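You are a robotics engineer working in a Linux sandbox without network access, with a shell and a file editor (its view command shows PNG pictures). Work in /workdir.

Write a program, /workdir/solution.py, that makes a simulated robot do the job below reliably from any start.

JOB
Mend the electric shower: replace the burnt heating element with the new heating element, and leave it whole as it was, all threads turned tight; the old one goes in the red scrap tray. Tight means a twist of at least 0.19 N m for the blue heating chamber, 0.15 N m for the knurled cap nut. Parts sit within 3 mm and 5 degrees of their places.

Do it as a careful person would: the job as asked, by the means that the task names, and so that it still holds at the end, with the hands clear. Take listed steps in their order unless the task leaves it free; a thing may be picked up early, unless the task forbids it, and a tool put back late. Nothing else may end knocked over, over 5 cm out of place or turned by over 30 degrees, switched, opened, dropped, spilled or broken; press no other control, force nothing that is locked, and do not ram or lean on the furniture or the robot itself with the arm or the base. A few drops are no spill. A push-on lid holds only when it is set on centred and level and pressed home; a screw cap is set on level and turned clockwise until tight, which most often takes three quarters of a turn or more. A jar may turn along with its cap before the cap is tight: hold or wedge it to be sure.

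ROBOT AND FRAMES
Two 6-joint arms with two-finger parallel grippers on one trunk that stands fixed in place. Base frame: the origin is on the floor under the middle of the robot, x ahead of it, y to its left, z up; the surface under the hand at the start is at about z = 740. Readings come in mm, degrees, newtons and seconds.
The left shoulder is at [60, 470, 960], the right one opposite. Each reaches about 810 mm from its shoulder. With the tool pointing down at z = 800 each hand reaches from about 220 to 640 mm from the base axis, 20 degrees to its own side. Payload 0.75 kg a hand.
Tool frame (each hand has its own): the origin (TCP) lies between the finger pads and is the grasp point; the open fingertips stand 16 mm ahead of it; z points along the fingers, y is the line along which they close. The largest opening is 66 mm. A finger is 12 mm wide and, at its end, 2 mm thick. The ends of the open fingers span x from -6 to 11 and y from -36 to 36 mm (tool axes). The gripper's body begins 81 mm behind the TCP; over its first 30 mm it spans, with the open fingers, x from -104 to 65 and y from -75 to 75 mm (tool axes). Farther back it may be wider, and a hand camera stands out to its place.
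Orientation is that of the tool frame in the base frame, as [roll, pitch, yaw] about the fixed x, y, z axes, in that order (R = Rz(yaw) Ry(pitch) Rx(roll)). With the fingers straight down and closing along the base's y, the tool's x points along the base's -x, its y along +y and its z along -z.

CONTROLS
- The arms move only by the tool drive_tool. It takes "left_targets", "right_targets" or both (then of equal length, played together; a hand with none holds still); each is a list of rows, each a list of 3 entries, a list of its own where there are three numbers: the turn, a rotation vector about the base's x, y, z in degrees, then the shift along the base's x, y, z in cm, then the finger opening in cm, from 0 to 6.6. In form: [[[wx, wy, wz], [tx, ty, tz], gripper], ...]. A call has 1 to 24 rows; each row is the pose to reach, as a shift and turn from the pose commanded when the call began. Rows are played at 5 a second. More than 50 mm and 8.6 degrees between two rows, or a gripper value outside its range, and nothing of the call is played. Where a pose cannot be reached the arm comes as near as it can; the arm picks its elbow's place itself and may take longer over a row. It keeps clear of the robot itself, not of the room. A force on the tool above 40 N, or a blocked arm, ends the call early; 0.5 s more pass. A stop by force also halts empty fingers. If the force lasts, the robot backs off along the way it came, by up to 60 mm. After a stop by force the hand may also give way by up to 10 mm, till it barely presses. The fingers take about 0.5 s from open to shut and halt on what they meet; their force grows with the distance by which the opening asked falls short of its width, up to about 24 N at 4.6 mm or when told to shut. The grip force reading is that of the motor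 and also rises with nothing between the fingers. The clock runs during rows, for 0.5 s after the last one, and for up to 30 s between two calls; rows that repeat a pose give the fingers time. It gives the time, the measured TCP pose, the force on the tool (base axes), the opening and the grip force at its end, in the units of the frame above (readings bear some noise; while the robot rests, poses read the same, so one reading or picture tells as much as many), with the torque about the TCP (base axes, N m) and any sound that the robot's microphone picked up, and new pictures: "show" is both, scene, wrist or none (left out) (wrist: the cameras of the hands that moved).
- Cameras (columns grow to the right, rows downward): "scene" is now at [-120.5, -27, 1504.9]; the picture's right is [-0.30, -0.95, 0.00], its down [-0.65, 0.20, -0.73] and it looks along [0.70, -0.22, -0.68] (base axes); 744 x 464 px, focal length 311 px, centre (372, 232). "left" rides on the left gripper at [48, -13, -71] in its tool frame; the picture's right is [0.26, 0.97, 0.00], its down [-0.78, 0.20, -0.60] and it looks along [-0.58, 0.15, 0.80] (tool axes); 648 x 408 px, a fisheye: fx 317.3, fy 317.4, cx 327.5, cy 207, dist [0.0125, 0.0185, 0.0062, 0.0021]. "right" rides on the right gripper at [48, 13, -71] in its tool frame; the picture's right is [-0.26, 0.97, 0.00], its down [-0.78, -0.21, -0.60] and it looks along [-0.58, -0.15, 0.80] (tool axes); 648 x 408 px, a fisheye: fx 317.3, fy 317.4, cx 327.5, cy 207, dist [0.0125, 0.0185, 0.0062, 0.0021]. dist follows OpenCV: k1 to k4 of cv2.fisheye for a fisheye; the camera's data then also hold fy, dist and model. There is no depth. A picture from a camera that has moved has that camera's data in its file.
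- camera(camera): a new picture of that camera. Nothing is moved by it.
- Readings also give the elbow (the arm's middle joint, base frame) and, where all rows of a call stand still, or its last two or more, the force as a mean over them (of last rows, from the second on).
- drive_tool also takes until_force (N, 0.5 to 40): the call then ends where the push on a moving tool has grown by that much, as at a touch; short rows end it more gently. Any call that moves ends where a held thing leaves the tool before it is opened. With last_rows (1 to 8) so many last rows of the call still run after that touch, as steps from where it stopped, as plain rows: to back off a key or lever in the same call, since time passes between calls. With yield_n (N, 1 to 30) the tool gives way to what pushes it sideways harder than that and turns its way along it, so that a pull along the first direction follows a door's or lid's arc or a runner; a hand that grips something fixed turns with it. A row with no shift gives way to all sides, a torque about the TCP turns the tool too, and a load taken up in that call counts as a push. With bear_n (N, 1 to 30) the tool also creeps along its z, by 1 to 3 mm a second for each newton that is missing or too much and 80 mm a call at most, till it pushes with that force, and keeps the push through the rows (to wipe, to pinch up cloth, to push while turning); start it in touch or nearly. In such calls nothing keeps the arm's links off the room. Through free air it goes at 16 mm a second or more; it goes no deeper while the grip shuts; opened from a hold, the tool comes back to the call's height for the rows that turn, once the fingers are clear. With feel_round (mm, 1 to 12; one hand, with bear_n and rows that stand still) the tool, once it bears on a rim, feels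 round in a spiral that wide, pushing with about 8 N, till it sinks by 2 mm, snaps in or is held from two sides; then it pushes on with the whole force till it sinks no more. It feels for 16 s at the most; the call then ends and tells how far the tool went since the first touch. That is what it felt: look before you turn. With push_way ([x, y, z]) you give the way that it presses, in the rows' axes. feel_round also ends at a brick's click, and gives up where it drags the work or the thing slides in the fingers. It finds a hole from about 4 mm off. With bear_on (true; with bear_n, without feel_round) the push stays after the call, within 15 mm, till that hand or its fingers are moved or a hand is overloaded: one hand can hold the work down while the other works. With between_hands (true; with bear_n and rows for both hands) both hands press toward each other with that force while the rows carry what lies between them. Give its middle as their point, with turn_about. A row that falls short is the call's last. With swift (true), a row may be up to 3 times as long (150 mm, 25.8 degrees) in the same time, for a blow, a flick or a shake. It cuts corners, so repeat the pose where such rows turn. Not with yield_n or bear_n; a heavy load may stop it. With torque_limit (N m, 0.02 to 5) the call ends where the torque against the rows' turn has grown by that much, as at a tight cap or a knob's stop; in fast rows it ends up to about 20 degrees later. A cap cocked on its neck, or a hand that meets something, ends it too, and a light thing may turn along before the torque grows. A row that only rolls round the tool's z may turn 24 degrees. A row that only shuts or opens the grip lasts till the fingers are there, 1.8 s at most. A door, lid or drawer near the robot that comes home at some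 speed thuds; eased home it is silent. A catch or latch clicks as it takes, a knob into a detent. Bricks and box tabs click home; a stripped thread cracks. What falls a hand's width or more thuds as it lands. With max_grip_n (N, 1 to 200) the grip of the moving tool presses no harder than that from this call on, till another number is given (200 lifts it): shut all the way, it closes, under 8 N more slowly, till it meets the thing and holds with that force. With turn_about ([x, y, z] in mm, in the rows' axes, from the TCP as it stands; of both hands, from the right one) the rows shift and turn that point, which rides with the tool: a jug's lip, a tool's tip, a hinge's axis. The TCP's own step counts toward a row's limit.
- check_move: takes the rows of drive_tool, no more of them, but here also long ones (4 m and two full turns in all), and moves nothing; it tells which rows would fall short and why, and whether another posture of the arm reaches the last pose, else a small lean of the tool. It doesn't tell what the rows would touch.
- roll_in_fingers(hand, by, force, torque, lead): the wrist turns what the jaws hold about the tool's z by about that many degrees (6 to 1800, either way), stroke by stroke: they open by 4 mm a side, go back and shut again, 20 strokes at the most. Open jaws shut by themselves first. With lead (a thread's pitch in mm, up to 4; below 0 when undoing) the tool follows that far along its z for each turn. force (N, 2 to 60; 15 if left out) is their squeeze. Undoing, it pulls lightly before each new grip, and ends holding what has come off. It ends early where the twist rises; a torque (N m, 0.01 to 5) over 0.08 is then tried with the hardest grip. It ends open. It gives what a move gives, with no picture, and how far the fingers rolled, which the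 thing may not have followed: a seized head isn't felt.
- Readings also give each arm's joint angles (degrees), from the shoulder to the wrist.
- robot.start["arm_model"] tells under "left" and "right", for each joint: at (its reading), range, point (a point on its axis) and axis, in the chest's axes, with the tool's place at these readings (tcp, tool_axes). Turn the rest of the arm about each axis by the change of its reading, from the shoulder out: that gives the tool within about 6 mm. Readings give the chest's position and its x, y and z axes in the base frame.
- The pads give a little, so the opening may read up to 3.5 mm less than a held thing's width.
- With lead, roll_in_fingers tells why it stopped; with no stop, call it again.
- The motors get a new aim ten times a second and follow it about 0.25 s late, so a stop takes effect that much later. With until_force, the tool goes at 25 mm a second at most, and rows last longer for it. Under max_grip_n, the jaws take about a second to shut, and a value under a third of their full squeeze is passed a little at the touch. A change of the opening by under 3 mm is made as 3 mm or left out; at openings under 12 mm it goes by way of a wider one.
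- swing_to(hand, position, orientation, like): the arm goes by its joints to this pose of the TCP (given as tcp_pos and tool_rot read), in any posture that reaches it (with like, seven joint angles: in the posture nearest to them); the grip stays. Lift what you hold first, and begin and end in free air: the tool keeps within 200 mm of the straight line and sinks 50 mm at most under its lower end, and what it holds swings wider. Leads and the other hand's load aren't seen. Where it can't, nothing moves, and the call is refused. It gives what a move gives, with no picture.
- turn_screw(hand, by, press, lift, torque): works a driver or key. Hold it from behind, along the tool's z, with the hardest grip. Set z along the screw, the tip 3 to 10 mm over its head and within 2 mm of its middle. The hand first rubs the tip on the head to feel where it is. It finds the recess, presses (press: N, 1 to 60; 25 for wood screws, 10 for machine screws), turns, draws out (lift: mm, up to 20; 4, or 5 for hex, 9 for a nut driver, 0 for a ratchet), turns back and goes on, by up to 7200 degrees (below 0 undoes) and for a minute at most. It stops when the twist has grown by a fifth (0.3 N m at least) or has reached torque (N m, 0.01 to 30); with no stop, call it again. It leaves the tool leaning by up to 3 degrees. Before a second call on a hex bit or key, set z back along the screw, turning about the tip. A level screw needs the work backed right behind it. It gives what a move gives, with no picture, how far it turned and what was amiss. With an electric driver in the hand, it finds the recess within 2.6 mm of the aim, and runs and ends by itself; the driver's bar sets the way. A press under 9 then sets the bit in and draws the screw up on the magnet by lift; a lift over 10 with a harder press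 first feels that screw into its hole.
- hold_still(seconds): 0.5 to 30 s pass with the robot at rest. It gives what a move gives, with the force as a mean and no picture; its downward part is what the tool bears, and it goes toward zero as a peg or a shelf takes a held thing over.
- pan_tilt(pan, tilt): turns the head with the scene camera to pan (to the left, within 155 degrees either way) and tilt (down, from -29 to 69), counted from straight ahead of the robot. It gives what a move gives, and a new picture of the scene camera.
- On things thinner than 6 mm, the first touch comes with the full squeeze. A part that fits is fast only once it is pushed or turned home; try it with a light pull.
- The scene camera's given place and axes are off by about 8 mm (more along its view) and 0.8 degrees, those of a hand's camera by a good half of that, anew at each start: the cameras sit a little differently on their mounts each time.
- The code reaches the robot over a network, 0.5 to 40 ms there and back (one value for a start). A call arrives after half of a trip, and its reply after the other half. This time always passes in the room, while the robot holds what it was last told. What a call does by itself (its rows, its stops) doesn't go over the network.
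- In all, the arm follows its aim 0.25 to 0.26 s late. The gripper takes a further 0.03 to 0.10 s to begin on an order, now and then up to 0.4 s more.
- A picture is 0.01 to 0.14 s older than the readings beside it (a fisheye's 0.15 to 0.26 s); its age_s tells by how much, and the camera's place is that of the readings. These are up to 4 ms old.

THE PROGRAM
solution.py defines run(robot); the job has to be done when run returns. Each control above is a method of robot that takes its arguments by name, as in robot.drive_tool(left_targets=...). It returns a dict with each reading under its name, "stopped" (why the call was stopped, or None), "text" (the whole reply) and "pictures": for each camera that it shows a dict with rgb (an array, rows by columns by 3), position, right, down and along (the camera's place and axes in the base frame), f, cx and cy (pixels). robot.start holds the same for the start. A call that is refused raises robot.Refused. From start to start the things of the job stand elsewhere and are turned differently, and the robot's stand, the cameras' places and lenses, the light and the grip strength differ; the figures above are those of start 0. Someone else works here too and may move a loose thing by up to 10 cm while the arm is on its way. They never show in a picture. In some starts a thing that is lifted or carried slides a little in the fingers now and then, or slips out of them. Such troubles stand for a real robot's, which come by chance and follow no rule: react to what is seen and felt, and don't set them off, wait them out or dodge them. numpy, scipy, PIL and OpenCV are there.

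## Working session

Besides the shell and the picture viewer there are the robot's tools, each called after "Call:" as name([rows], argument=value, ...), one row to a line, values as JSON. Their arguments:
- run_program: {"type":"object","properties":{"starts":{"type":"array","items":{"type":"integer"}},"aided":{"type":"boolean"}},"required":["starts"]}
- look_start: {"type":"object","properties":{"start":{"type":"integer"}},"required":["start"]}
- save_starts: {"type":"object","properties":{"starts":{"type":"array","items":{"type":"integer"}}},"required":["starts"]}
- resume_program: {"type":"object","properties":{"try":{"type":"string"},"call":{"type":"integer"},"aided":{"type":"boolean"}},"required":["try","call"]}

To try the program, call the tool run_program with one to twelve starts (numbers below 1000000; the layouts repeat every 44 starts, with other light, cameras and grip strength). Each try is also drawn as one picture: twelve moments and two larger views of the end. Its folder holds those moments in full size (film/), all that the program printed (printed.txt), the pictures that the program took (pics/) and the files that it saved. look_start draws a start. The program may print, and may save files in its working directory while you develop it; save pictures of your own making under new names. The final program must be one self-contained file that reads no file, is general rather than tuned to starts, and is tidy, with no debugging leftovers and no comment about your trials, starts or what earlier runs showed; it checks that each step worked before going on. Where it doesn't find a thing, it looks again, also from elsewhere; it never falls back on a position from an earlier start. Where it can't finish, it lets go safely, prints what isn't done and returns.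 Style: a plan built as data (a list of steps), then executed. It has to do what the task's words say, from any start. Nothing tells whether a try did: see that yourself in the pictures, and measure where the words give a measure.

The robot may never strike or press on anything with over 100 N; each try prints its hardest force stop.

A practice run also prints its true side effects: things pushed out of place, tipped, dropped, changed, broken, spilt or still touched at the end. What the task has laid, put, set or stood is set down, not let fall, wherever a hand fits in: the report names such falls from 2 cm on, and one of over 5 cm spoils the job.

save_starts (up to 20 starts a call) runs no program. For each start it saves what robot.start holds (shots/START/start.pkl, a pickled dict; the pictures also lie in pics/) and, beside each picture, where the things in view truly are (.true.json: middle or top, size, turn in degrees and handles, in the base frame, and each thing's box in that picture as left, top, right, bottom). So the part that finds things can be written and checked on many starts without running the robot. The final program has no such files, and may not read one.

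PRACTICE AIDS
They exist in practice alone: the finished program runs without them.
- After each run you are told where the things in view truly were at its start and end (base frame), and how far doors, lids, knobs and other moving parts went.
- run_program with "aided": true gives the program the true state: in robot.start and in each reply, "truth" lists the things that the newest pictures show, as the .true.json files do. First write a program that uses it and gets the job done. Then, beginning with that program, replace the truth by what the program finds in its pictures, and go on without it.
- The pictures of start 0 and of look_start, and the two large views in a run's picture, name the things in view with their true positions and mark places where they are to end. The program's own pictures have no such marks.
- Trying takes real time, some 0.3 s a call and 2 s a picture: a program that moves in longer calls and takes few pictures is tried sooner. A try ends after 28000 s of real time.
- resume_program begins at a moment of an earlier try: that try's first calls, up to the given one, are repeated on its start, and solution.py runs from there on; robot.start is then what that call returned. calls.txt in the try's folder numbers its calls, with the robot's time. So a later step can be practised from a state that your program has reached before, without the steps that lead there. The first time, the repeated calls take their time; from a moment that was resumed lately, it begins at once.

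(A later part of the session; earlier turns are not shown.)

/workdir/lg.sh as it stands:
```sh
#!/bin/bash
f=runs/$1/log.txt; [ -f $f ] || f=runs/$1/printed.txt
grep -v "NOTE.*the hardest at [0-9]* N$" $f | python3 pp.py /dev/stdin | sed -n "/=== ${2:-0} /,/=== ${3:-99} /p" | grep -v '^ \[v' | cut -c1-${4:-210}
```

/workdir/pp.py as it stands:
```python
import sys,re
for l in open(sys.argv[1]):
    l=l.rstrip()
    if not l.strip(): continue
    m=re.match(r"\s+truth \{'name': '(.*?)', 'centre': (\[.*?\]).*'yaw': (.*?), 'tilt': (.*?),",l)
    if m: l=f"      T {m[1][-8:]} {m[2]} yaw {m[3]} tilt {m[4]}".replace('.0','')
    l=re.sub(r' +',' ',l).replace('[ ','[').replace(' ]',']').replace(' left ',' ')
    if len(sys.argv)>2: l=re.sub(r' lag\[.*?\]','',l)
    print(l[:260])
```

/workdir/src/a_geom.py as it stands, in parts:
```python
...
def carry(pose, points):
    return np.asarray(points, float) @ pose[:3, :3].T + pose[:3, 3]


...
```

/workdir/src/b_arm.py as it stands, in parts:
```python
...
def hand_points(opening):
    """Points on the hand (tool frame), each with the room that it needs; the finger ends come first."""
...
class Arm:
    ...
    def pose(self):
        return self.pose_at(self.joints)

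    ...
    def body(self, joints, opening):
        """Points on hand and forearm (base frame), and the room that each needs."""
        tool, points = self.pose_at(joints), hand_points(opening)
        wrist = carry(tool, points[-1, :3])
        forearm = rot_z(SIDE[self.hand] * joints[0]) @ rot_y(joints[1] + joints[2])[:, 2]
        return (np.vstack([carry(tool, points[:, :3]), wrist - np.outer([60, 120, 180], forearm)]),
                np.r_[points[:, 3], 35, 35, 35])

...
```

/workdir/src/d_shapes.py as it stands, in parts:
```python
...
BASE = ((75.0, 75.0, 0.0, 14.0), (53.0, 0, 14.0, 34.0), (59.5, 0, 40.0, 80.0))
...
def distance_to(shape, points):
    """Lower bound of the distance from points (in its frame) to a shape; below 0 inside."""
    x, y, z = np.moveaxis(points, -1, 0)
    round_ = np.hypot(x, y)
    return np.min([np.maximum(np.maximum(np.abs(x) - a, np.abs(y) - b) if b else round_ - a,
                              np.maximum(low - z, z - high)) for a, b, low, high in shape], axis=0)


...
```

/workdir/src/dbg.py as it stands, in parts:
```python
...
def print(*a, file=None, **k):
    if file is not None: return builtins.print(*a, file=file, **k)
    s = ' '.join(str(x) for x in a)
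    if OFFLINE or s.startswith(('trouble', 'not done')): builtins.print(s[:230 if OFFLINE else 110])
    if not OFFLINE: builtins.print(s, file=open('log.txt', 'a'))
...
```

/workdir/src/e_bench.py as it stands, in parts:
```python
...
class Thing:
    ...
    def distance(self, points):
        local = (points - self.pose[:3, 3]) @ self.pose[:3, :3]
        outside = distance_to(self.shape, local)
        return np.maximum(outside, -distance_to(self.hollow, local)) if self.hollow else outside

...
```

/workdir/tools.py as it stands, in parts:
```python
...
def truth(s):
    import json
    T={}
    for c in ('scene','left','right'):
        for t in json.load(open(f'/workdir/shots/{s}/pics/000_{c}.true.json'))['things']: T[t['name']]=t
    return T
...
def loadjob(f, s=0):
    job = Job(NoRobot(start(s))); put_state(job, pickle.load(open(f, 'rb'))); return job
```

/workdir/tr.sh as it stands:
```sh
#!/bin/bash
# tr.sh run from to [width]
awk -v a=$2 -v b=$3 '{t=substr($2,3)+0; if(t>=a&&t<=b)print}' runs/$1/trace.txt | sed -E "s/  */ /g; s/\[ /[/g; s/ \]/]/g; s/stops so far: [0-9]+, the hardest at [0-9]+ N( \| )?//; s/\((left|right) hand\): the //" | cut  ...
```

Call:
run_program(starts=[138,321,149,127,129,98,81,82,84,86,87,88])

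```text
start 138: the program ran to its end; ended at 334 s after 173 calls; force stops 0; side effects: none; picture: runs/033_start138/film.png
truly, at the start (base frame, mm): grey spray plate middle [269.0, 262.0, 840.0], turned -45.0 degrees; new heating element middle [275.0, 45.0, 749.0], turned -46.0 degrees; knurled cap nut middle [269.0, 262.0, 868.0], turned -45.0 degrees; scrap top [402.0, 97.0, 744.0], turned -3.0 degrees; leaflet middle [476.0, 413.0, 873.0], turned -53.0 degrees; red scrap tray middle [402.0, 97.0, 752.0], turned -3.0 degrees; notched timber block middle [502.0, -134.0, 765.0], turned -41.0 degrees; red grommet middle [594.0, 14.0, 749.0], turned -45.0 degrees; punched steel stud middle [640.0, -53.0, 757.0], turned 42.0 degrees
truly, at the end (base frame, mm): grey spray plate middle [269.0, 262.0, 840.0], turned -45.0 degrees; new heating element middle [275.0, 80.0, 763.0], turned -80.0 degrees; knurled cap nut middle [508.0, 122.0, 750.0], turned -48.0 degrees; scrap top [402.0, 97.0, 744.0], turned -3.0 degrees; leaflet middle [476.0, 413.0, 873.0], turned -53.0 degrees
trouble (take off the spray plate): no hand can get at the spray plate
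trouble (take off the spray plate): no hand can get at the spray plate
trouble (take off the spray plate): no hand can get at the spray plate
trouble (take off the spray plate): no hand can get at the spray plate
trouble (take off the spray plate): no hand can get at the spray plate
trouble (take off the spray plate): no hand can get at the spray plate
trouble (take off the spray plate): no hand can get at the spray plate
trouble (take off the spray plate): no hand can get at the spray plate
not done: take off the spray plate; take off the heating chamber; see how the burnt element sits; put the burn

start 321: the program ran to its end; ended at 690 s after 428 calls; force stops 0; side effects: none; picture: runs/033_start321/film.png
truly, at the start (base frame, mm): grey spray plate middle [375.0, -5.0, 840.0], turned -90.0 degrees; new heating element middle [262.0, 45.0, 749.0], turned -21.0 degrees; knurled cap nut middle [375.0, -5.0, 868.0], turned -90.0 degrees; scrap top [316.0, -173.0, 744.0], turned -156.0 degrees; red scrap tray middle [316.0, -173.0, 752.0], turned -156.0 degrees; leaflet middle [604.0, -2.0, 873.0], turned -82.0 degrees; red grommet middle [430.0, -410.0, 749.0], turned -90.0 degrees; notched timber block middle [260.0, -450.0, 765.0], turned -86.0 degrees
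truly, at the end (base frame, mm): grey spray plate middle [375.0, -6.0, 840.0], turned -91.0 degrees; knurled cap nut middle [375.0, -5.0, 868.0], turned -45.0 degrees; burnt heating element middle [308.0, -163.0, 767.0], turned -159.0 degrees; scrap top [316.0, -173.0, 744.0], turned -156.0 degrees; notched timber block middle [260.0, -450.0, 765.0], turned -86.0 degrees; punched steel stud middle [415.0, -490.0, 757.0], turned -3.0 degrees; red grommet middle [430.0, -410.0, 749.0], turned -90.0 degrees; yellow conduit middle [344.0, -685.0, 762.0], turned -90.0 degrees; head track middle [260.0, -710.0, 755.0], turned -92.0 degrees; red scrap tray middle [316.0, -173.0, 752.0], turned -156.0 degrees
trouble (take off the cap nut): the cap nut slipped from the fingers

start 149: the program ran to its end; ended at 662 s after 275 calls; force stops 0; side effects: none; picture: runs/033_start149/film.png
truly, at the start (base frame, mm): grey spray plate middle [375.0, -5.0, 840.0], turned -90.0 degrees; new heating element middle [293.0, -129.0, 749.0], turned -66.0 degrees; knurled cap nut middle [375.0, -5.0, 868.0], turned -90.0 degrees; scrap top [352.0, -262.0, 744.0], turned -1.0 degrees; red scrap tray middle [352.0, -262.0, 752.0], turned -1.0 degrees; leaflet middle [620.0, 30.0, 873.0], turned -81.0 degrees; red grommet middle [430.0, -410.0, 749.0], turned -90.0 degrees; notched timber block middle [260.0, -450.0, 765.0], turned -86.0 degrees; punched steel stud middle [415.0, -490.0, 757.0], turned -3.0 degrees
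truly, at the end (base frame, mm): grey spray plate middle [338.0, 232.0, 758.0], turned -89.0 degrees; new heating element middle [374.0, 138.0, 763.0], turned 112.0 degrees; blue heating chamber middle [423.0, 124.0, 780.0], turned -132.0 degrees; knurled cap nut middle [301.0, 138.0, 750.0], turned -113.0 degrees; burnt heating element middle [375.0, -5.0, 811.0], turned -90.0 degrees; scrap top [352.0, -262.0, 744.0], turned -1.0 degrees; notched timber block middle [260.0, -450.0, 765.0], turned -86.0 degrees; punched steel stud middle [415.0, -490.0, 757.0], turned -3.0 degrees; red grommet middle [430.0, -410.0, 749.0], turned -90.0 degrees; yellow conduit middle [344.0, -685.0, 762.0], turned -90.0 degrees; red scrap tray middle [352.0, -262.0, 752.0], turned -1.0 degrees; head track middle [260.0, -710.0, 755.0], turned -92.0 degrees
trouble (take off the heating chamber): no hand can get at the heating chamber
trouble (take off the heating chamber): no hand can get at the heating chamber
trouble (take off the heating chamber): no hand can get at the heating chamber
trouble (take off the heating chamber): no hand can get at the heating chamber
trouble (take off the heating chamber): no hand can get at the heating chamber
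trouble (take off the heating chamber): no hand can get at the heating chamber
trouble (take off the heating chamber): no hand can get at the heating chamber
trouble (take off the heating chamber): no hand can get at the heating chamber
not done: take off the heating chamber; see how the burnt element sits; put the burnt element in the scrap tra

start 127: the program ran to its end; ended at 761 s after 489 calls; force stops 0; side effects: none; picture: runs/033_start127/film.png
truly, at the start (base frame, mm): grey spray plate middle [375.0, -5.0, 840.0], turned -90.0 degrees; new heating element middle [324.0, 147.0, 749.0], turned -102.0 degrees; knurled cap nut middle [375.0, -5.0, 868.0], turned -90.0 degrees; scrap top [397.0, -192.0, 744.0], turned 131.0 degrees; red scrap tray middle [397.0, -192.0, 752.0], turned 131.0 degrees; leaflet middle [621.0, -99.0, 873.0], turned -82.0 degrees
truly, at the end (base frame, mm): grey spray plate middle [376.0, -5.0, 840.0], turned 150.0 degrees; knurled cap nut middle [375.0, -5.0, 868.0], turned -76.0 degrees; burnt heating element middle [394.0, -192.0, 767.0], turned 179.0 degrees; scrap top [397.0, -192.0, 744.0], turned 131.0 degrees; notched timber block middle [260.0, -450.0, 765.0], turned -86.0 degrees; punched steel stud middle [415.0, -490.0, 757.0], turned -3.0 degrees; red grommet middle [430.0, -410.0, 749.0], turned -90.0 degrees; yellow conduit middle [344.0, -685.0, 762.0], turned -90.0 degrees; head track middle [260.0, -710.0, 755.0], turned -92.0 degrees; red scrap tray middle [397.0, -192.0, 752.0], turned 131.0 degrees
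trouble (take off the spray plate): the spray plate slipped from the fingers
trouble (set on the spray plate): the spray plate slipped from the fingers

start 129: the program ran to its end; ended at 657 s after 409 calls; force stops 0; side effects: none; picture: runs/033_start129/film.png
truly, at the start (base frame, mm): grey spray plate middle [425.0, 145.0, 840.0], turned -90.0 degrees; new heating element middle [361.0, 52.0, 749.0], turned 94.0 degrees; knurled cap nut middle [425.0, 145.0, 868.0], turned -90.0 degrees; scrap top [344.0, -93.0, 744.0], turned -25.0 degrees; red scrap tray middle [344.0, -93.0, 752.0], turned -25.0 degrees; notched timber block middle [310.0, -300.0, 765.0], turned -86.0 degrees; leaflet middle [631.0, 47.0, 873.0], turned -97.0 degrees; red grommet middle [480.0, -260.0, 749.0], turned -90.0 degrees
truly, at the end (base frame, mm): grey spray plate middle [426.0, 145.0, 840.0], turned -92.0 degrees; knurled cap nut middle [425.0, 145.0, 868.0], turned -121.0 degrees; burnt heating element middle [343.0, -96.0, 767.0], turned -152.0 degrees; scrap top [344.0, -93.0, 744.0], turned -25.0 degrees; head track middle [310.0, -560.0, 755.0], turned -92.0 degrees; yellow conduit middle [394.0, -535.0, 762.0], turned -90.0 degrees; notched timber block middle [310.0, -300.0, 765.0], turned -86.0 degrees; punched steel stud middle [465.0, -340.0, 757.0], turned -3.0 degrees; red grommet middle [480.0, -260.0, 749.0], turned -90.0 degrees

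start 98: the program ran to its end; ended at 674 s after 430 calls; force stops 1, the hardest at 64 N; side effects: none; picture: runs/033_start98/film.png
truly, at the start (base frame, mm): grey spray plate middle [425.0, 45.0, 840.0], turned -90.0 degrees; new heating element middle [281.0, -100.0, 749.0], turned -26.0 degrees; knurled cap nut middle [425.0, 45.0, 868.0], turned -90.0 degrees; scrap top [491.0, -95.0, 744.0], turned -88.0 degrees; red scrap tray middle [491.0, -95.0, 752.0], turned -88.0 degrees; red grommet middle [480.0, -360.0, 749.0], turned -90.0 degrees; notched timber block middle [310.0, -400.0, 765.0], turned -86.0 degrees; punched steel stud middle [465.0, -440.0, 757.0], turned -3.0 degrees; leaflet middle [695.0, -60.0, 873.0], turned -97.0 degrees
truly, at the end (base frame, mm): grey spray plate middle [425.0, 45.0, 840.0], turned -90.0 degrees; knurled cap nut middle [425.0, 45.0, 868.0], turned 154.0 degrees; burnt heating element middle [488.0, -103.0, 767.0], turned -18.0 degrees; scrap top [491.0, -95.0, 744.0], turned -88.0 degrees; notched timber block middle [310.0, -400.0, 765.0], turned -86.0 degrees; punched steel stud middle [465.0, -440.0, 757.0], turned -3.0 degrees; yellow conduit middle [394.0, -635.0, 762.0], turned -90.0 degrees; head track middle [310.0, -660.0, 755.0], turned -92.0 degrees; red grommet middle [480.0, -360.0, 749.0], turned -90.0 degrees
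trouble (put the burnt element in the scrap tray): the left arm was stopped in row 3 (left hand): the force on

start 81: the program ran to its end; ended at 659 s after 435 calls; force stops 0; side effects: none; picture: runs/033_start81/film.png
truly, at the start (base frame, mm): grey spray plate middle [425.0, 45.0, 840.0], turned -90.0 degrees; new heating element middle [296.0, 35.0, 749.0], turned -48.0 degrees; knurled cap nut middle [425.0, 45.0, 868.0], turned -90.0 degrees; scrap top [390.0, -108.0, 744.0], turned -76.0 degrees; red scrap tray middle [390.0, -108.0, 752.0], turned -76.0 degrees; leaflet middle [678.0, 102.0, 873.0], turned -102.0 degrees; notched timber block middle [310.0, -400.0, 765.0], turned -86.0 degrees
truly, at the end (base frame, mm): grey spray plate middle [426.0, 45.0, 840.0], turned 29.0 degrees; knurled cap nut middle [425.0, 45.0, 868.0], turned -35.0 degrees; burnt heating element middle [391.0, -109.0, 767.0], turned -162.0 degrees; scrap top [390.0, -108.0, 744.0], turned -76.0 degrees; notched timber block middle [310.0, -400.0, 765.0], turned -86.0 degrees; punched steel stud middle [465.0, -440.0, 757.0], turned -3.0 degrees; yellow conduit middle [394.0, -635.0, 762.0], turned -90.0 degrees; head track middle [310.0, -660.0, 755.0], turned -92.0 degrees; red grommet middle [480.0, -360.0, 749.0], turned -90.0 degrees
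trouble (set on the spray plate): the spray plate slipped from the fingers

start 82: the program ran to its end; ended at 648 s after 400 calls; force stops 0; side effects: none; picture: runs/033_start82/film.png
truly, at the start (base frame, mm): grey spray plate middle [475.0, 195.0, 840.0], turned -90.0 degrees; new heating element middle [436.0, 67.0, 749.0], turned -161.0 degrees; knurled cap nut middle [475.0, 195.0, 868.0], turned -90.0 degrees; scrap top [401.0, -35.0, 744.0], turned -103.0 degrees; red scrap tray middle [401.0, -35.0, 752.0], turned -103.0 degrees; notched timber block middle [360.0, -250.0, 765.0], turned -86.0 degrees; red grommet middle [530.0, -210.0, 749.0], turned -90.0 degrees; leaflet middle [672.0, 174.0, 873.0], turned -96.0 degrees; punched steel stud middle [515.0, -290.0, 757.0], turned -3.0 degrees
truly, at the end (base frame, mm): grey spray plate middle [476.0, 195.0, 840.0], turned -90.0 degrees; knurled cap nut middle [475.0, 195.0, 868.0], turned -19.0 degrees; burnt heating element middle [374.0, -31.0, 767.0], turned -121.0 degrees; scrap top [401.0, -35.0, 744.0], turned -103.0 degrees; head track middle [360.0, -510.0, 755.0], turned -92.0 degrees; yellow conduit middle [444.0, -485.0, 762.0], turned -90.0 degrees; notched timber block middle [360.0, -250.0, 765.0], turned -86.0 degrees; punched steel stud middle [515.0, -290.0, 757.0], turned -3.0 degrees

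start 84: the program ran to its end; ended at 618 s after 416 calls; force stops 0; side effects: none; picture: runs/033_start84/film.png
truly, at the start (base frame, mm): grey spray plate middle [425.0, 95.0, 840.0], turned -90.0 degrees; new heating element middle [403.0, -72.0, 749.0], turned 71.0 degrees; knurled cap nut middle [425.0, 95.0, 868.0], turned -90.0 degrees; scrap top [297.0, 50.0, 744.0], turned -2.0 degrees; red scrap tray middle [297.0, 50.0, 752.0], turned -2.0 degrees; leaflet middle [661.0, 15.0, 873.0], turned -99.0 degrees; notched timber block middle [310.0, -350.0, 765.0], turned -86.0 degrees; red grommet middle [480.0, -310.0, 749.0], turned -90.0 degrees; punched steel stud middle [465.0, -390.0, 757.0], turned -3.0 degrees
truly, at the end (base frame, mm): grey spray plate middle [426.0, 95.0, 840.0], turned -91.0 degrees; knurled cap nut middle [425.0, 95.0, 868.0], turned -133.0 degrees; burnt heating element middle [299.0, 55.0, 767.0], turned 179.0 degrees; scrap top [297.0, 50.0, 744.0], turned -2.0 degrees; notched timber block middle [310.0, -350.0, 765.0], turned -86.0 degrees; head track middle [310.0, -610.0, 755.0], turned -92.0 degrees; yellow conduit middle [394.0, -585.0, 762.0], turned -90.0 degrees; punched steel stud middle [465.0, -390.0, 757.0], turned -3.0 degrees; red grommet middle [480.0, -310.0, 749.0], turned -90.0 degrees

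start 86: the program ran to its end; ended at 654 s after 405 calls; force stops 0; side effects: none; picture: runs/033_start86/film.png
truly, at the start (base frame, mm): grey spray plate middle [475.0, 145.0, 840.0], turned -90.0 degrees; new heating element middle [400.0, 49.0, 749.0], turned 113.0 degrees; knurled cap nut middle [475.0, 145.0, 868.0], turned -90.0 degrees; scrap top [522.0, -89.0, 744.0], turned -109.0 degrees; notched timber block middle [360.0, -300.0, 765.0], turned -86.0 degrees; red scrap tray middle [522.0, -89.0, 752.0], turned -109.0 degrees; red grommet middle [530.0, -260.0, 749.0], turned -90.0 degrees
truly, at the end (base frame, mm): grey spray plate middle [476.0, 144.0, 840.0], turned -90.0 degrees; knurled cap nut middle [475.0, 145.0, 868.0], turned -33.0 degrees; burnt heating element middle [491.0, -81.0, 767.0], turned -160.0 degrees; scrap top [522.0, -89.0, 744.0], turned -109.0 degrees; head track middle [360.0, -560.0, 755.0], turned -92.0 degrees; yellow conduit middle [444.0, -535.0, 762.0], turned -90.0 degrees; notched timber block middle [360.0, -300.0, 765.0], turned -86.0 degrees; punched steel stud middle [515.0, -340.0, 757.0], turned -3.0 degrees; red grommet middle [530.0, -260.0, 749.0], turned -90.0 degrees

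start 87: the program ran to its end; ended at 714 s after 449 calls; force stops 0; side effects: none; picture: runs/033_start87/film.png
truly, at the start (base frame, mm): grey spray plate middle [475.0, 95.0, 840.0], turned -90.0 degrees; new heating element middle [437.0, -32.0, 749.0], turned 48.0 degrees; knurled cap nut middle [475.0, 95.0, 868.0], turned -90.0 degrees; scrap top [455.0, -164.0, 744.0], turned -49.0 degrees; red scrap tray middle [455.0, -164.0, 752.0], turned -49.0 degrees; notched timber block middle [360.0, -350.0, 765.0], turned -86.0 degrees; red grommet middle [530.0, -310.0, 749.0], turned -90.0 degrees; punched steel stud middle [515.0, -390.0, 757.0], turned -3.0 degrees
truly, at the end (base frame, mm): grey spray plate middle [476.0, 94.0, 840.0], turned -90.0 degrees; knurled cap nut middle [475.0, 95.0, 868.0], turned -33.0 degrees; burnt heating element middle [451.0, -165.0, 767.0], turned 1.0 degrees; scrap top [455.0, -163.0, 744.0], turned -49.0 degrees; notched timber block middle [360.0, -350.0, 765.0], turned -86.0 degrees; head track middle [360.0, -610.0, 755.0], turned -92.0 degrees; yellow conduit middle [444.0, -585.0, 762.0], turned -90.0 degrees; punched steel stud middle [515.0, -390.0, 757.0], turned -3.0 degrees; red grommet middle [530.0, -310.0, 749.0], turned -90.0 degrees

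start 88: the program ran to its end; ended at 974 s after 529 calls; force stops 0; side effects: none; picture: runs/033_start88/film.png
truly, at the start (base frame, mm): grey spray plate middle [425.0, 45.0, 840.0], turned -90.0 degrees; new heating element middle [297.0, -214.0, 749.0], turned 53.0 degrees; knurled cap nut middle [425.0, 45.0, 868.0], turned -90.0 degrees; scrap top [417.0, -110.0, 744.0], turned 44.0 degrees; red scrap tray middle [417.0, -110.0, 752.0], turned 44.0 degrees; notched timber block middle [310.0, -400.0, 765.0], turned -86.0 degrees; red grommet middle [480.0, -360.0, 749.0], turned -90.0 degrees; leaflet middle [616.0, 43.0, 873.0], turned -93.0 degrees; punched steel stud middle [465.0, -440.0, 757.0], turned -3.0 degrees
truly, at the end (base frame, mm): grey spray plate middle [426.0, 45.0, 840.0], turned -91.0 degrees; knurled cap nut middle [425.0, 45.0, 868.0], turned -19.0 degrees; burnt heating element middle [418.0, -110.0, 767.0], turned -140.0 degrees; scrap top [417.0, -110.0, 744.0], turned 44.0 degrees; notched timber block middle [310.0, -400.0, 765.0], turned -86.0 degrees; punched steel stud middle [465.0, -440.0, 757.0], turned -3.0 degrees; yellow conduit middle [394.0, -635.0, 762.0], turned -90.0 degrees; head track middle [310.0, -660.0, 755.0], turned -92.0 degrees; red grommet middle [480.0, -360.0, 749.0], turned -90.0 degrees
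trouble (screw on the heating chamber): the heating chamber is not where it was
```

```bash
cd /workdir; ./lg.sh 033_start138 1 6 190 | grep -v "sight spray" | head -30; echo; ./lg.sh 033_start149 6 7 190 | head -24; echo; ./lg.sh 033_start98 8 9 200 | head -24; cat t12.py
```

```text
=== 1 measure the shower: call 3 t=6.4 cpu=2
cal [-0. 0.06 0.01 -1.86 0.49 0.42 2.97 -6.7 -3.56 0.17 0.08 -0.03 -2.79 5.29 -0.29] [0.7 0.44 1.24 0.21 0.48 0.38] 7
shower at p[268.78 265. 821.] z[0. 0. 1.] yaw-14.4 shift [10.56 6.25 0.]
tray 0.89 [402. 104.] 85.0
done: measure the shower
=== 2 match the right arm to the left: call 26 t=None cpu=3
cal right [-0. -0.29 -0.4 2.25 3.61 -1.91 -4.98 -0.1 10.21 -0.24 0.08 -0.11 -17.8 -9.11 1.84] [1.03 0.59 0.42 0.44 0.97 0.76] 7
right stand p[18.84 -1.55 0.] z[0. 0. 1.] yaw0.3 [17.53 -0.31 0. 0. 0. 0.28]
done: match the right arm to the left
=== 3 stand the new element ready: call 59 t=None cpu=4
tray 0.89 [402. 104.] 85.0
patches [(array([286., 54.]), 0.95, array([0.1 , 0.09, 0.09])), (array([248., -12.]), 1.97, array([-0.1 , -0.09, -0.09])), (array([248., 740.]), 2.18, array([-0.01, -0.02, -0.03]))]
 sight new element [(0.74, 0.02), (0.73, 0.02), (0.52, -0.11), (0.42, 0.02), (0.41, 1.0)] p[292.86 64.84 749.82] z[-0.72 -0.7 0.02] yaw-45.9
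 choose new element 49.5 ('left', 25, 'p[271.79 44.43 759.18] z[-0.19 -0.18 -0.97] yaw44.1', 36.0)
 sight new element [(0.69, 0.02), (0.69, 0.02), (0.65, 0.03)] p[293.85 65.39 748.77] z[-0.71 -0.71 0.02] yaw-44.9
 gripped [-1.17 0.05 2.73] t=134.2 p[271.98 44.65 760.35] tilt[-10.83 -10.62] F[0.2 -0.5 0.5] T[-0.04 -0.04 0.] w16.2
 sight new element [(0.66, 0.03)] p[264.63 85.02 779.29] z[1. 0. 0.03] yaw90.0
 hold changed by [0.25 0.16 0.55 -1.35 -0.23 -0.15]
 set down [294.93 83.64 759.58] True t=147.6 p[295.08 82.11 759.32] tilt[15.22 1.13] F[-1.3 1.1 8.7] T[0.19 0.17 0.02] w16.2
 choose new element 19.8 ('left', 0, 'p[309.55 82.47 757.32] z[-0.66 -0. -0.75] yaw0.0', 38.0)
 sight new element [(0.65, 0.02), (0.49, 0.02), (0.43, 0.02)] p[266.03 82.88 748.55] z[1. -0.02 0.02] yaw88.6
 gripped [-0.18 0.62 3.07] t=165.7 p[310.23 82.43 760.93] tilt[-37.57 1.24] F[1.6 -2.1 -0.5] T[0.01 0.14 -0.03] w16.5
 sight new element [(0.7, 1.0)] p[274.96 84.3 770.65] z[0.01 -0.02 1.] yaw-79.7
 hold changed by [-0.4 0.53 -0.68 0.92 0.82 0.75]
 set down [286.89 86.03 785.28] True t=178.2 p[287.7 85. 785.87] tilt[-41.13 -7.9] F[-4.3 5.1 8.6] T[0.21 0.14 -0.07] w16.5
done: stand the new element ready
=== 4 take off the cap nut: call 106 t=181.4 cpu=11
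 pulled 1.3 t=251.2 p[267.82 266.41 885.57] tilt[-0.32 0.71] F[6.5 -6.5 -30.3] T[-0.09 -0.16 0.02] w34.0
 pulled 5.7 t=263.4 p[269.61 265.05 892.21] tilt[0.04 0.12] F[0.5 0.2 -2.2] T[-0.07 -0.02 0.04] w34.6
 sight cap nut [(0.84, 1.0)] p[502.77 133.98 767.37] z[0. -0.01 1.] yaw-119.7

=== 6 take off the heating chamber: call 178 t=318.6 cpu=35
 pulled 0.3 t=345.6 p[372.72 -11.24 842.91] tilt[-0.35 0.05] F[3.8 -6.8 -22.4] T[-0.18 -0.15 -0.06] w54.7
 pulled 10.6 t=360.4 p[373.47 -12.11 853.93] tilt[-0.03 -0.43] F[3.4 -6.2 -0.1] T[0.06 0.09 0.03] w53.2
 sight heating chamber [(0.63, 1.0)] p[424.19 121.22 772.31] z[-0.05 -0.01 1.] yaw39.7
 hold changed by [2.87 0.13 0.59 -0.2 -2.69 -0.05]
 set down [420.88 119.84 789.12] False t=383.0 p[421.47 118.46 793.18] tilt[0.54 -0.41] F[-1.3 0.3 7.2] T[0.04 0.21 0.02] w53.2
tray 0.86 [354. -270.] 95.0
patches [(array([454., 124.]), 1.56, array([0.14, -0.02, -0.1])), (array([672., 786.]), 6.15, array([0.06, -0.29, -0.56])), (array([770., 838.]), 6.44, array([-0.18, -0.53, -0.79]))]
 sight heating chamber [(0.79, 1.0), (0.45, 0.0), (0.38, -0.0), (0.33, -0.0), (0.27, -0.0)] p[421.88 118.03 739.62] z[0. -0.01 1.] yaw0.0
 choose heating chamber inf None
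trouble (take off the heating chamber): no hand can get at the heating chamber
tray 0.86 [356. -270.] 85.0
patches [(array([454., 124.]), 1.53, array([0.14, -0.03, -0.1])), (array([674., 784.]), 6.05, array([0.12, -0.23, -0.5])), (array([770., 838.]), 6.32, array([-0.1 , -0.45, -0.72]))]
 sight heating chamber [(0.8, 1.0), (0.41, 0.0), (0.4, 0.0), (0.32, 0.0), (0.3, 0.0)] p[421.86 117.87 739.54] z[-0. -0.01 1.] yaw-0.0
 choose heating chamber inf None
trouble (take off the heating chamber): no hand can get at the heating chamber
tray 0.86 [354. -270.] 95.0
patches [(array([456., 124.]), 1.62, array([0.15, -0.02, -0.1])), (array([672., 784.]), 5.95, array([0.17, -0.18, -0.44])), (array([768., 838.]), 6.07, array([-0.01, -0.35, -0.62]))]
 sight heating chamber [(0.78, 1.0), (0.46, 0.0), (0.36, 0.0), (0.31, 0.0), (0.29, -0.0)] p[422.32 117.61 739.54] z[-0. -0.01 1.] yaw-0.0
 choose heating chamber inf None
trouble (take off the heating chamber): no hand can get at the heating chamber
tray 0.86 [358. -270.] 85.0
patches [(array([456., 124.]), 1.63, array([0.15, -0.03, -0.1])), (array([682., 790.]), 6.01, array([0.11, -0.25, -0.52])), (array([768., 838.]), 6.17, array([-0.04, -0.39, -0.66]))]
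 sight heating chamber [(0.77, 1.0), (0.4, 0.0), (0.38, 0.0), (0.31, -0.0), (0.31, -0.0)] p[422.14 118.1 739.44] z[0. -0.01 1.] yaw0.0

=== 8 put the burnt element in the scrap tray: call 221 t=None cpu=11
 choose burnt element 80.7 ('left', 0, 'p[406.67 30.22 832.04] z[-0.51 -0.49 -0.71] yaw43.6', 37)
 sight burnt element [(0.64, 1.0), (0.64, 1.0), (0.63, 1.0)] p[406.96 29.34 788.17] z[0.01 0.01 1.] yaw88.6
 gripped [0.09 0.01 -0.15] t=376.3 p[407.17 29.48 832.06] tilt[-29.09 -28.05] F[-2.3 3.3 0.2] T[-0.07 -0.04 0.1] w16.1
 NOTE 378.0 heard: pop
 tray rim 0.64 p[468. -111.83 738.72] z[-0. -0. 1.] yaw-1.5 0.8333333333333334
 sight burnt element [(0.73, 1.0)] p[467.28 -111.81 775.88] z[0. -0.01 1.] yaw159.8
 hold changed by [-0.38 0.98 0.01 0.73 -0.04 -0.01]
 set down [468.37 -112.18 787.88] True t=391.4 p[466.36 -118.8 791.38] tilt[17.59 -37.93] F[3.9 -6.8 4.8] T[0.59 0.35 -0.01] w16.1
 NOTE 394.9 stopped in row 3 (left hand): the force on the tool passed its limit at 64 N (the readings are from after the stop); the commanded pose is now the measured one
trouble (put the burnt element in the scrap tray): the arm was stopped in row 3 (left hand): the force on the tool passed its limit at 64 N (the readings are from after the stop); the commanded pose i
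 sight burnt element [(0.77, 1.0), (0.75, 1.0), (0.65, 1.0), (0.52, 1.0), (0.46, -0.11)] p[464.53 -120.23 742.45] z[0.01 0.01 1.] yaw159.4
 tray rim 0.87 p[463.96 -111.54 740.57] z[-0. 0. 1.] yaw0.3 0.9166666666666666
done: put the burnt element in the scrap tray
=== 9 plug in the new element: call 253 t=None cpu=14
from tools import *
def showmap(job, label=''):
    b=job.bench; im=np.zeros(CELLS.shape[:2]+(3,),np.uint8)
    im[b.bare]=(150,150,150); im[b.hidden]=(90,40,0); im[b.heights>0]=np.c_[np.zeros((b.heights>0).sum()),np.clip(255-b.heights[b.heights>0],0,255),np.full((b.heights>0).sum(),255)]
    for t in b.standing():
        for h in (3,20,50,80): im[t.distance(on_cells(BENCH+h).reshape(-1,3)).reshape(im.shape[:2])<0]=(0,200,0)
    d=norm(CELLS-shoulder('left')[:2],axis=2); im[np.abs(d-590)<1.5]=(255,255,255)
    im=im[::-1,::-1][60:,:].copy()
    for gx in range(200,760,100):
        for gy in range(-500,700,100):
            i,j=cell_of(np.array([gx,gy])); cv2.circle(im,(719-int(j),319-int(i)),2,(255,0,255),-1)
            if gx==200: cv2.putText(im,str(gy),(719-int(j)-10,12),0,0.35,(255,255,255))
        cv2.putText(im,str(gx),(0,319-int(i)),0,0.35,(255,255,255))
    cv2.putText(im,label,(30,30),0,0.5,(255,255,255))
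    return im
if __name__=='__main__':
    ims=[]
    for f in sys.argv[1:]:
        job=loadjob(f); ims+= [showmap(job,f), planpic(job.bench.view,x=(120,760),y=(-600,700),res=2)]
    grid(ims,2)
```

```bash
cd /workdir && python3 t12.py runs/033_start138/state_05.pkl runs/033_start149/state_06.pkl; ./tr.sh 033_start98 388 398 220
```

```text
#238 t=388.8 l n3 p[471.18 -113.73 809.77] z[0.31 -0.65 -0.69] j[52.5 61.2 49.7 15. 23.4 -24.8] lag[0.2 -0.39 -0.25 -1.19 0.12 1.56] F[-3.6 4.7 9.9] T[0.77 0.52 -0.03] w16.1 
#239 t=391.4 l n10 p[466.36 -118.8 791.38] z[0.31 -0.66 -0.68] j[52.9 63.5 49.1 17.8 21.6 -27.9] lag[0.6 0.26 0.21 0.58 -0.55 -0.44] F[3.9 -6.8 4.8] T[0.59 0.35 -0.01] w16.1 
#240 t=392.2 l n1 p[466.1 -119.31 791.54] z[0.31 -0.66 -0.68] j[52.9 63.5 49.1 18.2 21.5 -29.1] lag[0.04 1.22 0.31 0.44 -0.03 -1.21] F[-0.7 1. 1.] T[0.04 -0.01 -0.03] w16.1 
#241 t=393.7 l n2 p[466.2 -119.41 791.55] z[0.31 -0.66 -0.68] j[52.9 63.5 49.1 18.2 21.4 -29.5] lag[0.03 1.22 0.3 0.03 -0.01 -0.42] F[0.1 -0.3 0.] T[0.07 0.03 -0.05] w37.0 
#242 t=394.9 l n4 p[461.49 -120.44 792.75] z[0.28 -0.68 -0.68] j[52.8 63.2 49.4 22.2 22.4 -34.1] lag[0. 0. 0. 0. 0. 0.] F[19.1 -27.1 -11.4] T[-0.51 -0.03 -0.52] w37.0 stopped in row 3 force on the tool passed its limit a
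#243 t=395.6 l n1 p[464.38 -119.76 792.48] z[0.3 -0.66 -0.68] j[53.1 63.3 49.3 17.9 21.6 -30.] lag[0.33 1.25 0.18 -4.26 -0.75 4.07] F[0. -1.1 -2.4] T[-0.09 -0.01 0.04] w37.0 
#244 t=396.3 l n1 p[469.49 -118.52 794.91] z[0.33 -0.65 -0.69] j[53.3 63.2 48.8 12.5 21.3 -24.6] lag[0.22 1.2 -0.24 -5.38 -0.24 5.36] F[-1.1 0.3 -1.] T[0.04 0.05 0.01] w37.0 
#245 t=397.2 l n1 p[475.38 -117.23 798.32] z[0.37 -0.63 -0.68] j[53.4 63.2 48.1 6.8 21.1 -19.2] lag[0.19 1.21 -0.35 -5.65 -0.11 5.4] F[0.3 -0.5 -0.7] T[0.04 0.01 0.] w37.0 
```

View /workdir/m.png

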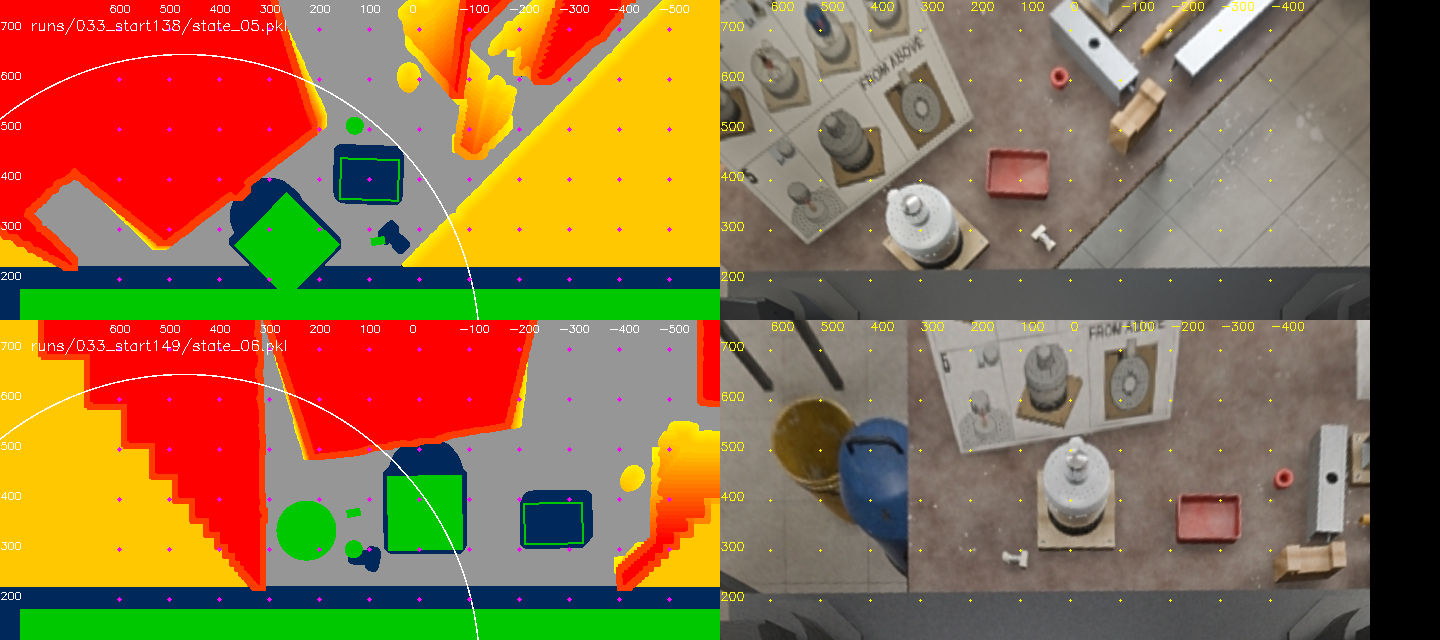

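```bash
cd /workdir && cat > t33.py <<'E'
from tools import *
job=loadjob('runs/033_start98/state_08.pkl'); arm=job.left; job.burnt.pose=None
for j in ([52.5,61.2,49.7,15.,23.4,-24.8],[52.9,63.5,49.1,17.8,21.6,-27.9]):
    pts,needs=arm.body(np.array(j),36.0); loc=pts-job.base.pose[:3,3]
    d=job.base.distance(pts)-needs; solid=distance_to(BASE,carry(inv(job.base.pose),pts))
    hp=hand_points(36.0)
    for i in np.argsort(solid)[:6]: print(hp[i] if i<len(hp) else 'fore', 'r',round(norm(loc[i,:2])),'h',round(loc[i,2]),'room',round(d[i],1),'solid',round(solid[i],1))
    print()
import json
for s in (6,17,13): print(truth(s).get('leaflet'))
E
python3 t33.py; for d in runs/*_start6 runs/*_start50 runs/*_start94; do echo $d $(sed -n '/=== 5/,/=== 6/p' $d/log.txt 2>/dev/null| grep "set down" | head -1 | cut -c1-50); done; grep -h "force on the tool passed" runs/0[23]*/log.txt | grep NOTE | wc -l; grep -l "force on the tool passed" runs/0[23]*/log.txt; ls runs/033_start98/film
```

```text
[ 64.   0. -60.   4.] r 70 h 65 room 6.9 solid 10.9
[  65.  -24. -100.    4.] r 50 h 92 room 7.8 solid 11.8
[  65.    0. -100.    4.] r 41 h 92 room 7.9 solid 11.9
[  65.   24. -100.    4.] r 45 h 92 room 7.9 solid 11.9
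[ 64.  24. -60.   4.] r 73 h 65 room 9.5 solid 13.5
[ 64. -24. -60.   4.] r 76 h 65 room 12.3 solid 16.3

[  65.    0. -100.    4.] r 44 h 72 room 4.0 solid -8.0
[  65.   24. -100.    4.] r 46 h 72 room 2.9 solid -7.9
[  65.  -24. -100.    4.] r 54 h 72 room -5.1 solid -5.9
[ 64.   0. -60.   4.] r 73 h 45 room 9.6 solid 13.6
[ 64.  24. -60.   4.] r 74 h 45 room 10.8 solid 14.8
[ 40.   0. -75.   4.] r 79 h 73 room 15.0 solid 19.0

{'name': 'leaflet', 'centre': [476.0, 413.0, 873.0], 'size': [420.0, 193.0, 265.0], 'yaw': -53.0, 'tilt': 0, 'foot_top_z': [740.0, 1005.0], 'box': [689, 87, 709, 150]}
{'name': 'leaflet', 'centre': [620.0, 30.0, 873.0], 'size': [420.0, 193.0, 265.0], 'yaw': -81.0, 'tilt': 0, 'foot_top_z': [740.0, 1005.0], 'box': [371, 75, 653, 413]}
{'name': 'leaflet', 'centre': [604.0, -2.0, 873.0], 'size': [420.0, 193.0, 265.0], 'yaw': -82.0, 'tilt': 0, 'foot_top_z': [740.0, 1005.0], 'box': [341, 102, 641, 405]}
runs/018_start6
runs/019_start6 set down [515.68 173.93 787.21] t=481.0 left p[
runs/021_start6
runs/022_start6
runs/025_start6 set down [318.02 695.82 780.8 ] True t=420.8 le
runs/027_start50 set down [515.09 108.5 782.48] True t=299.0 le
runs/027_start94 set down [527.64 120.29 782.08] True t=302.5 le
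11
runs/021_start6/log.txt
runs/022_start10/log.txt
runs/022_start5/log.txt
runs/022_start6/log.txt
runs/022_start9/log.txt
runs/025_start13/log.txt
runs/033_start98/log.txt
00_0s.png
01_35s.png
02_52s.png
03_83s.png
04_120s.png
05_150s.png
06_218s.png
07_270s.png
08_375s.png
09_521s.png
10_578s.png
11_674s.png
```

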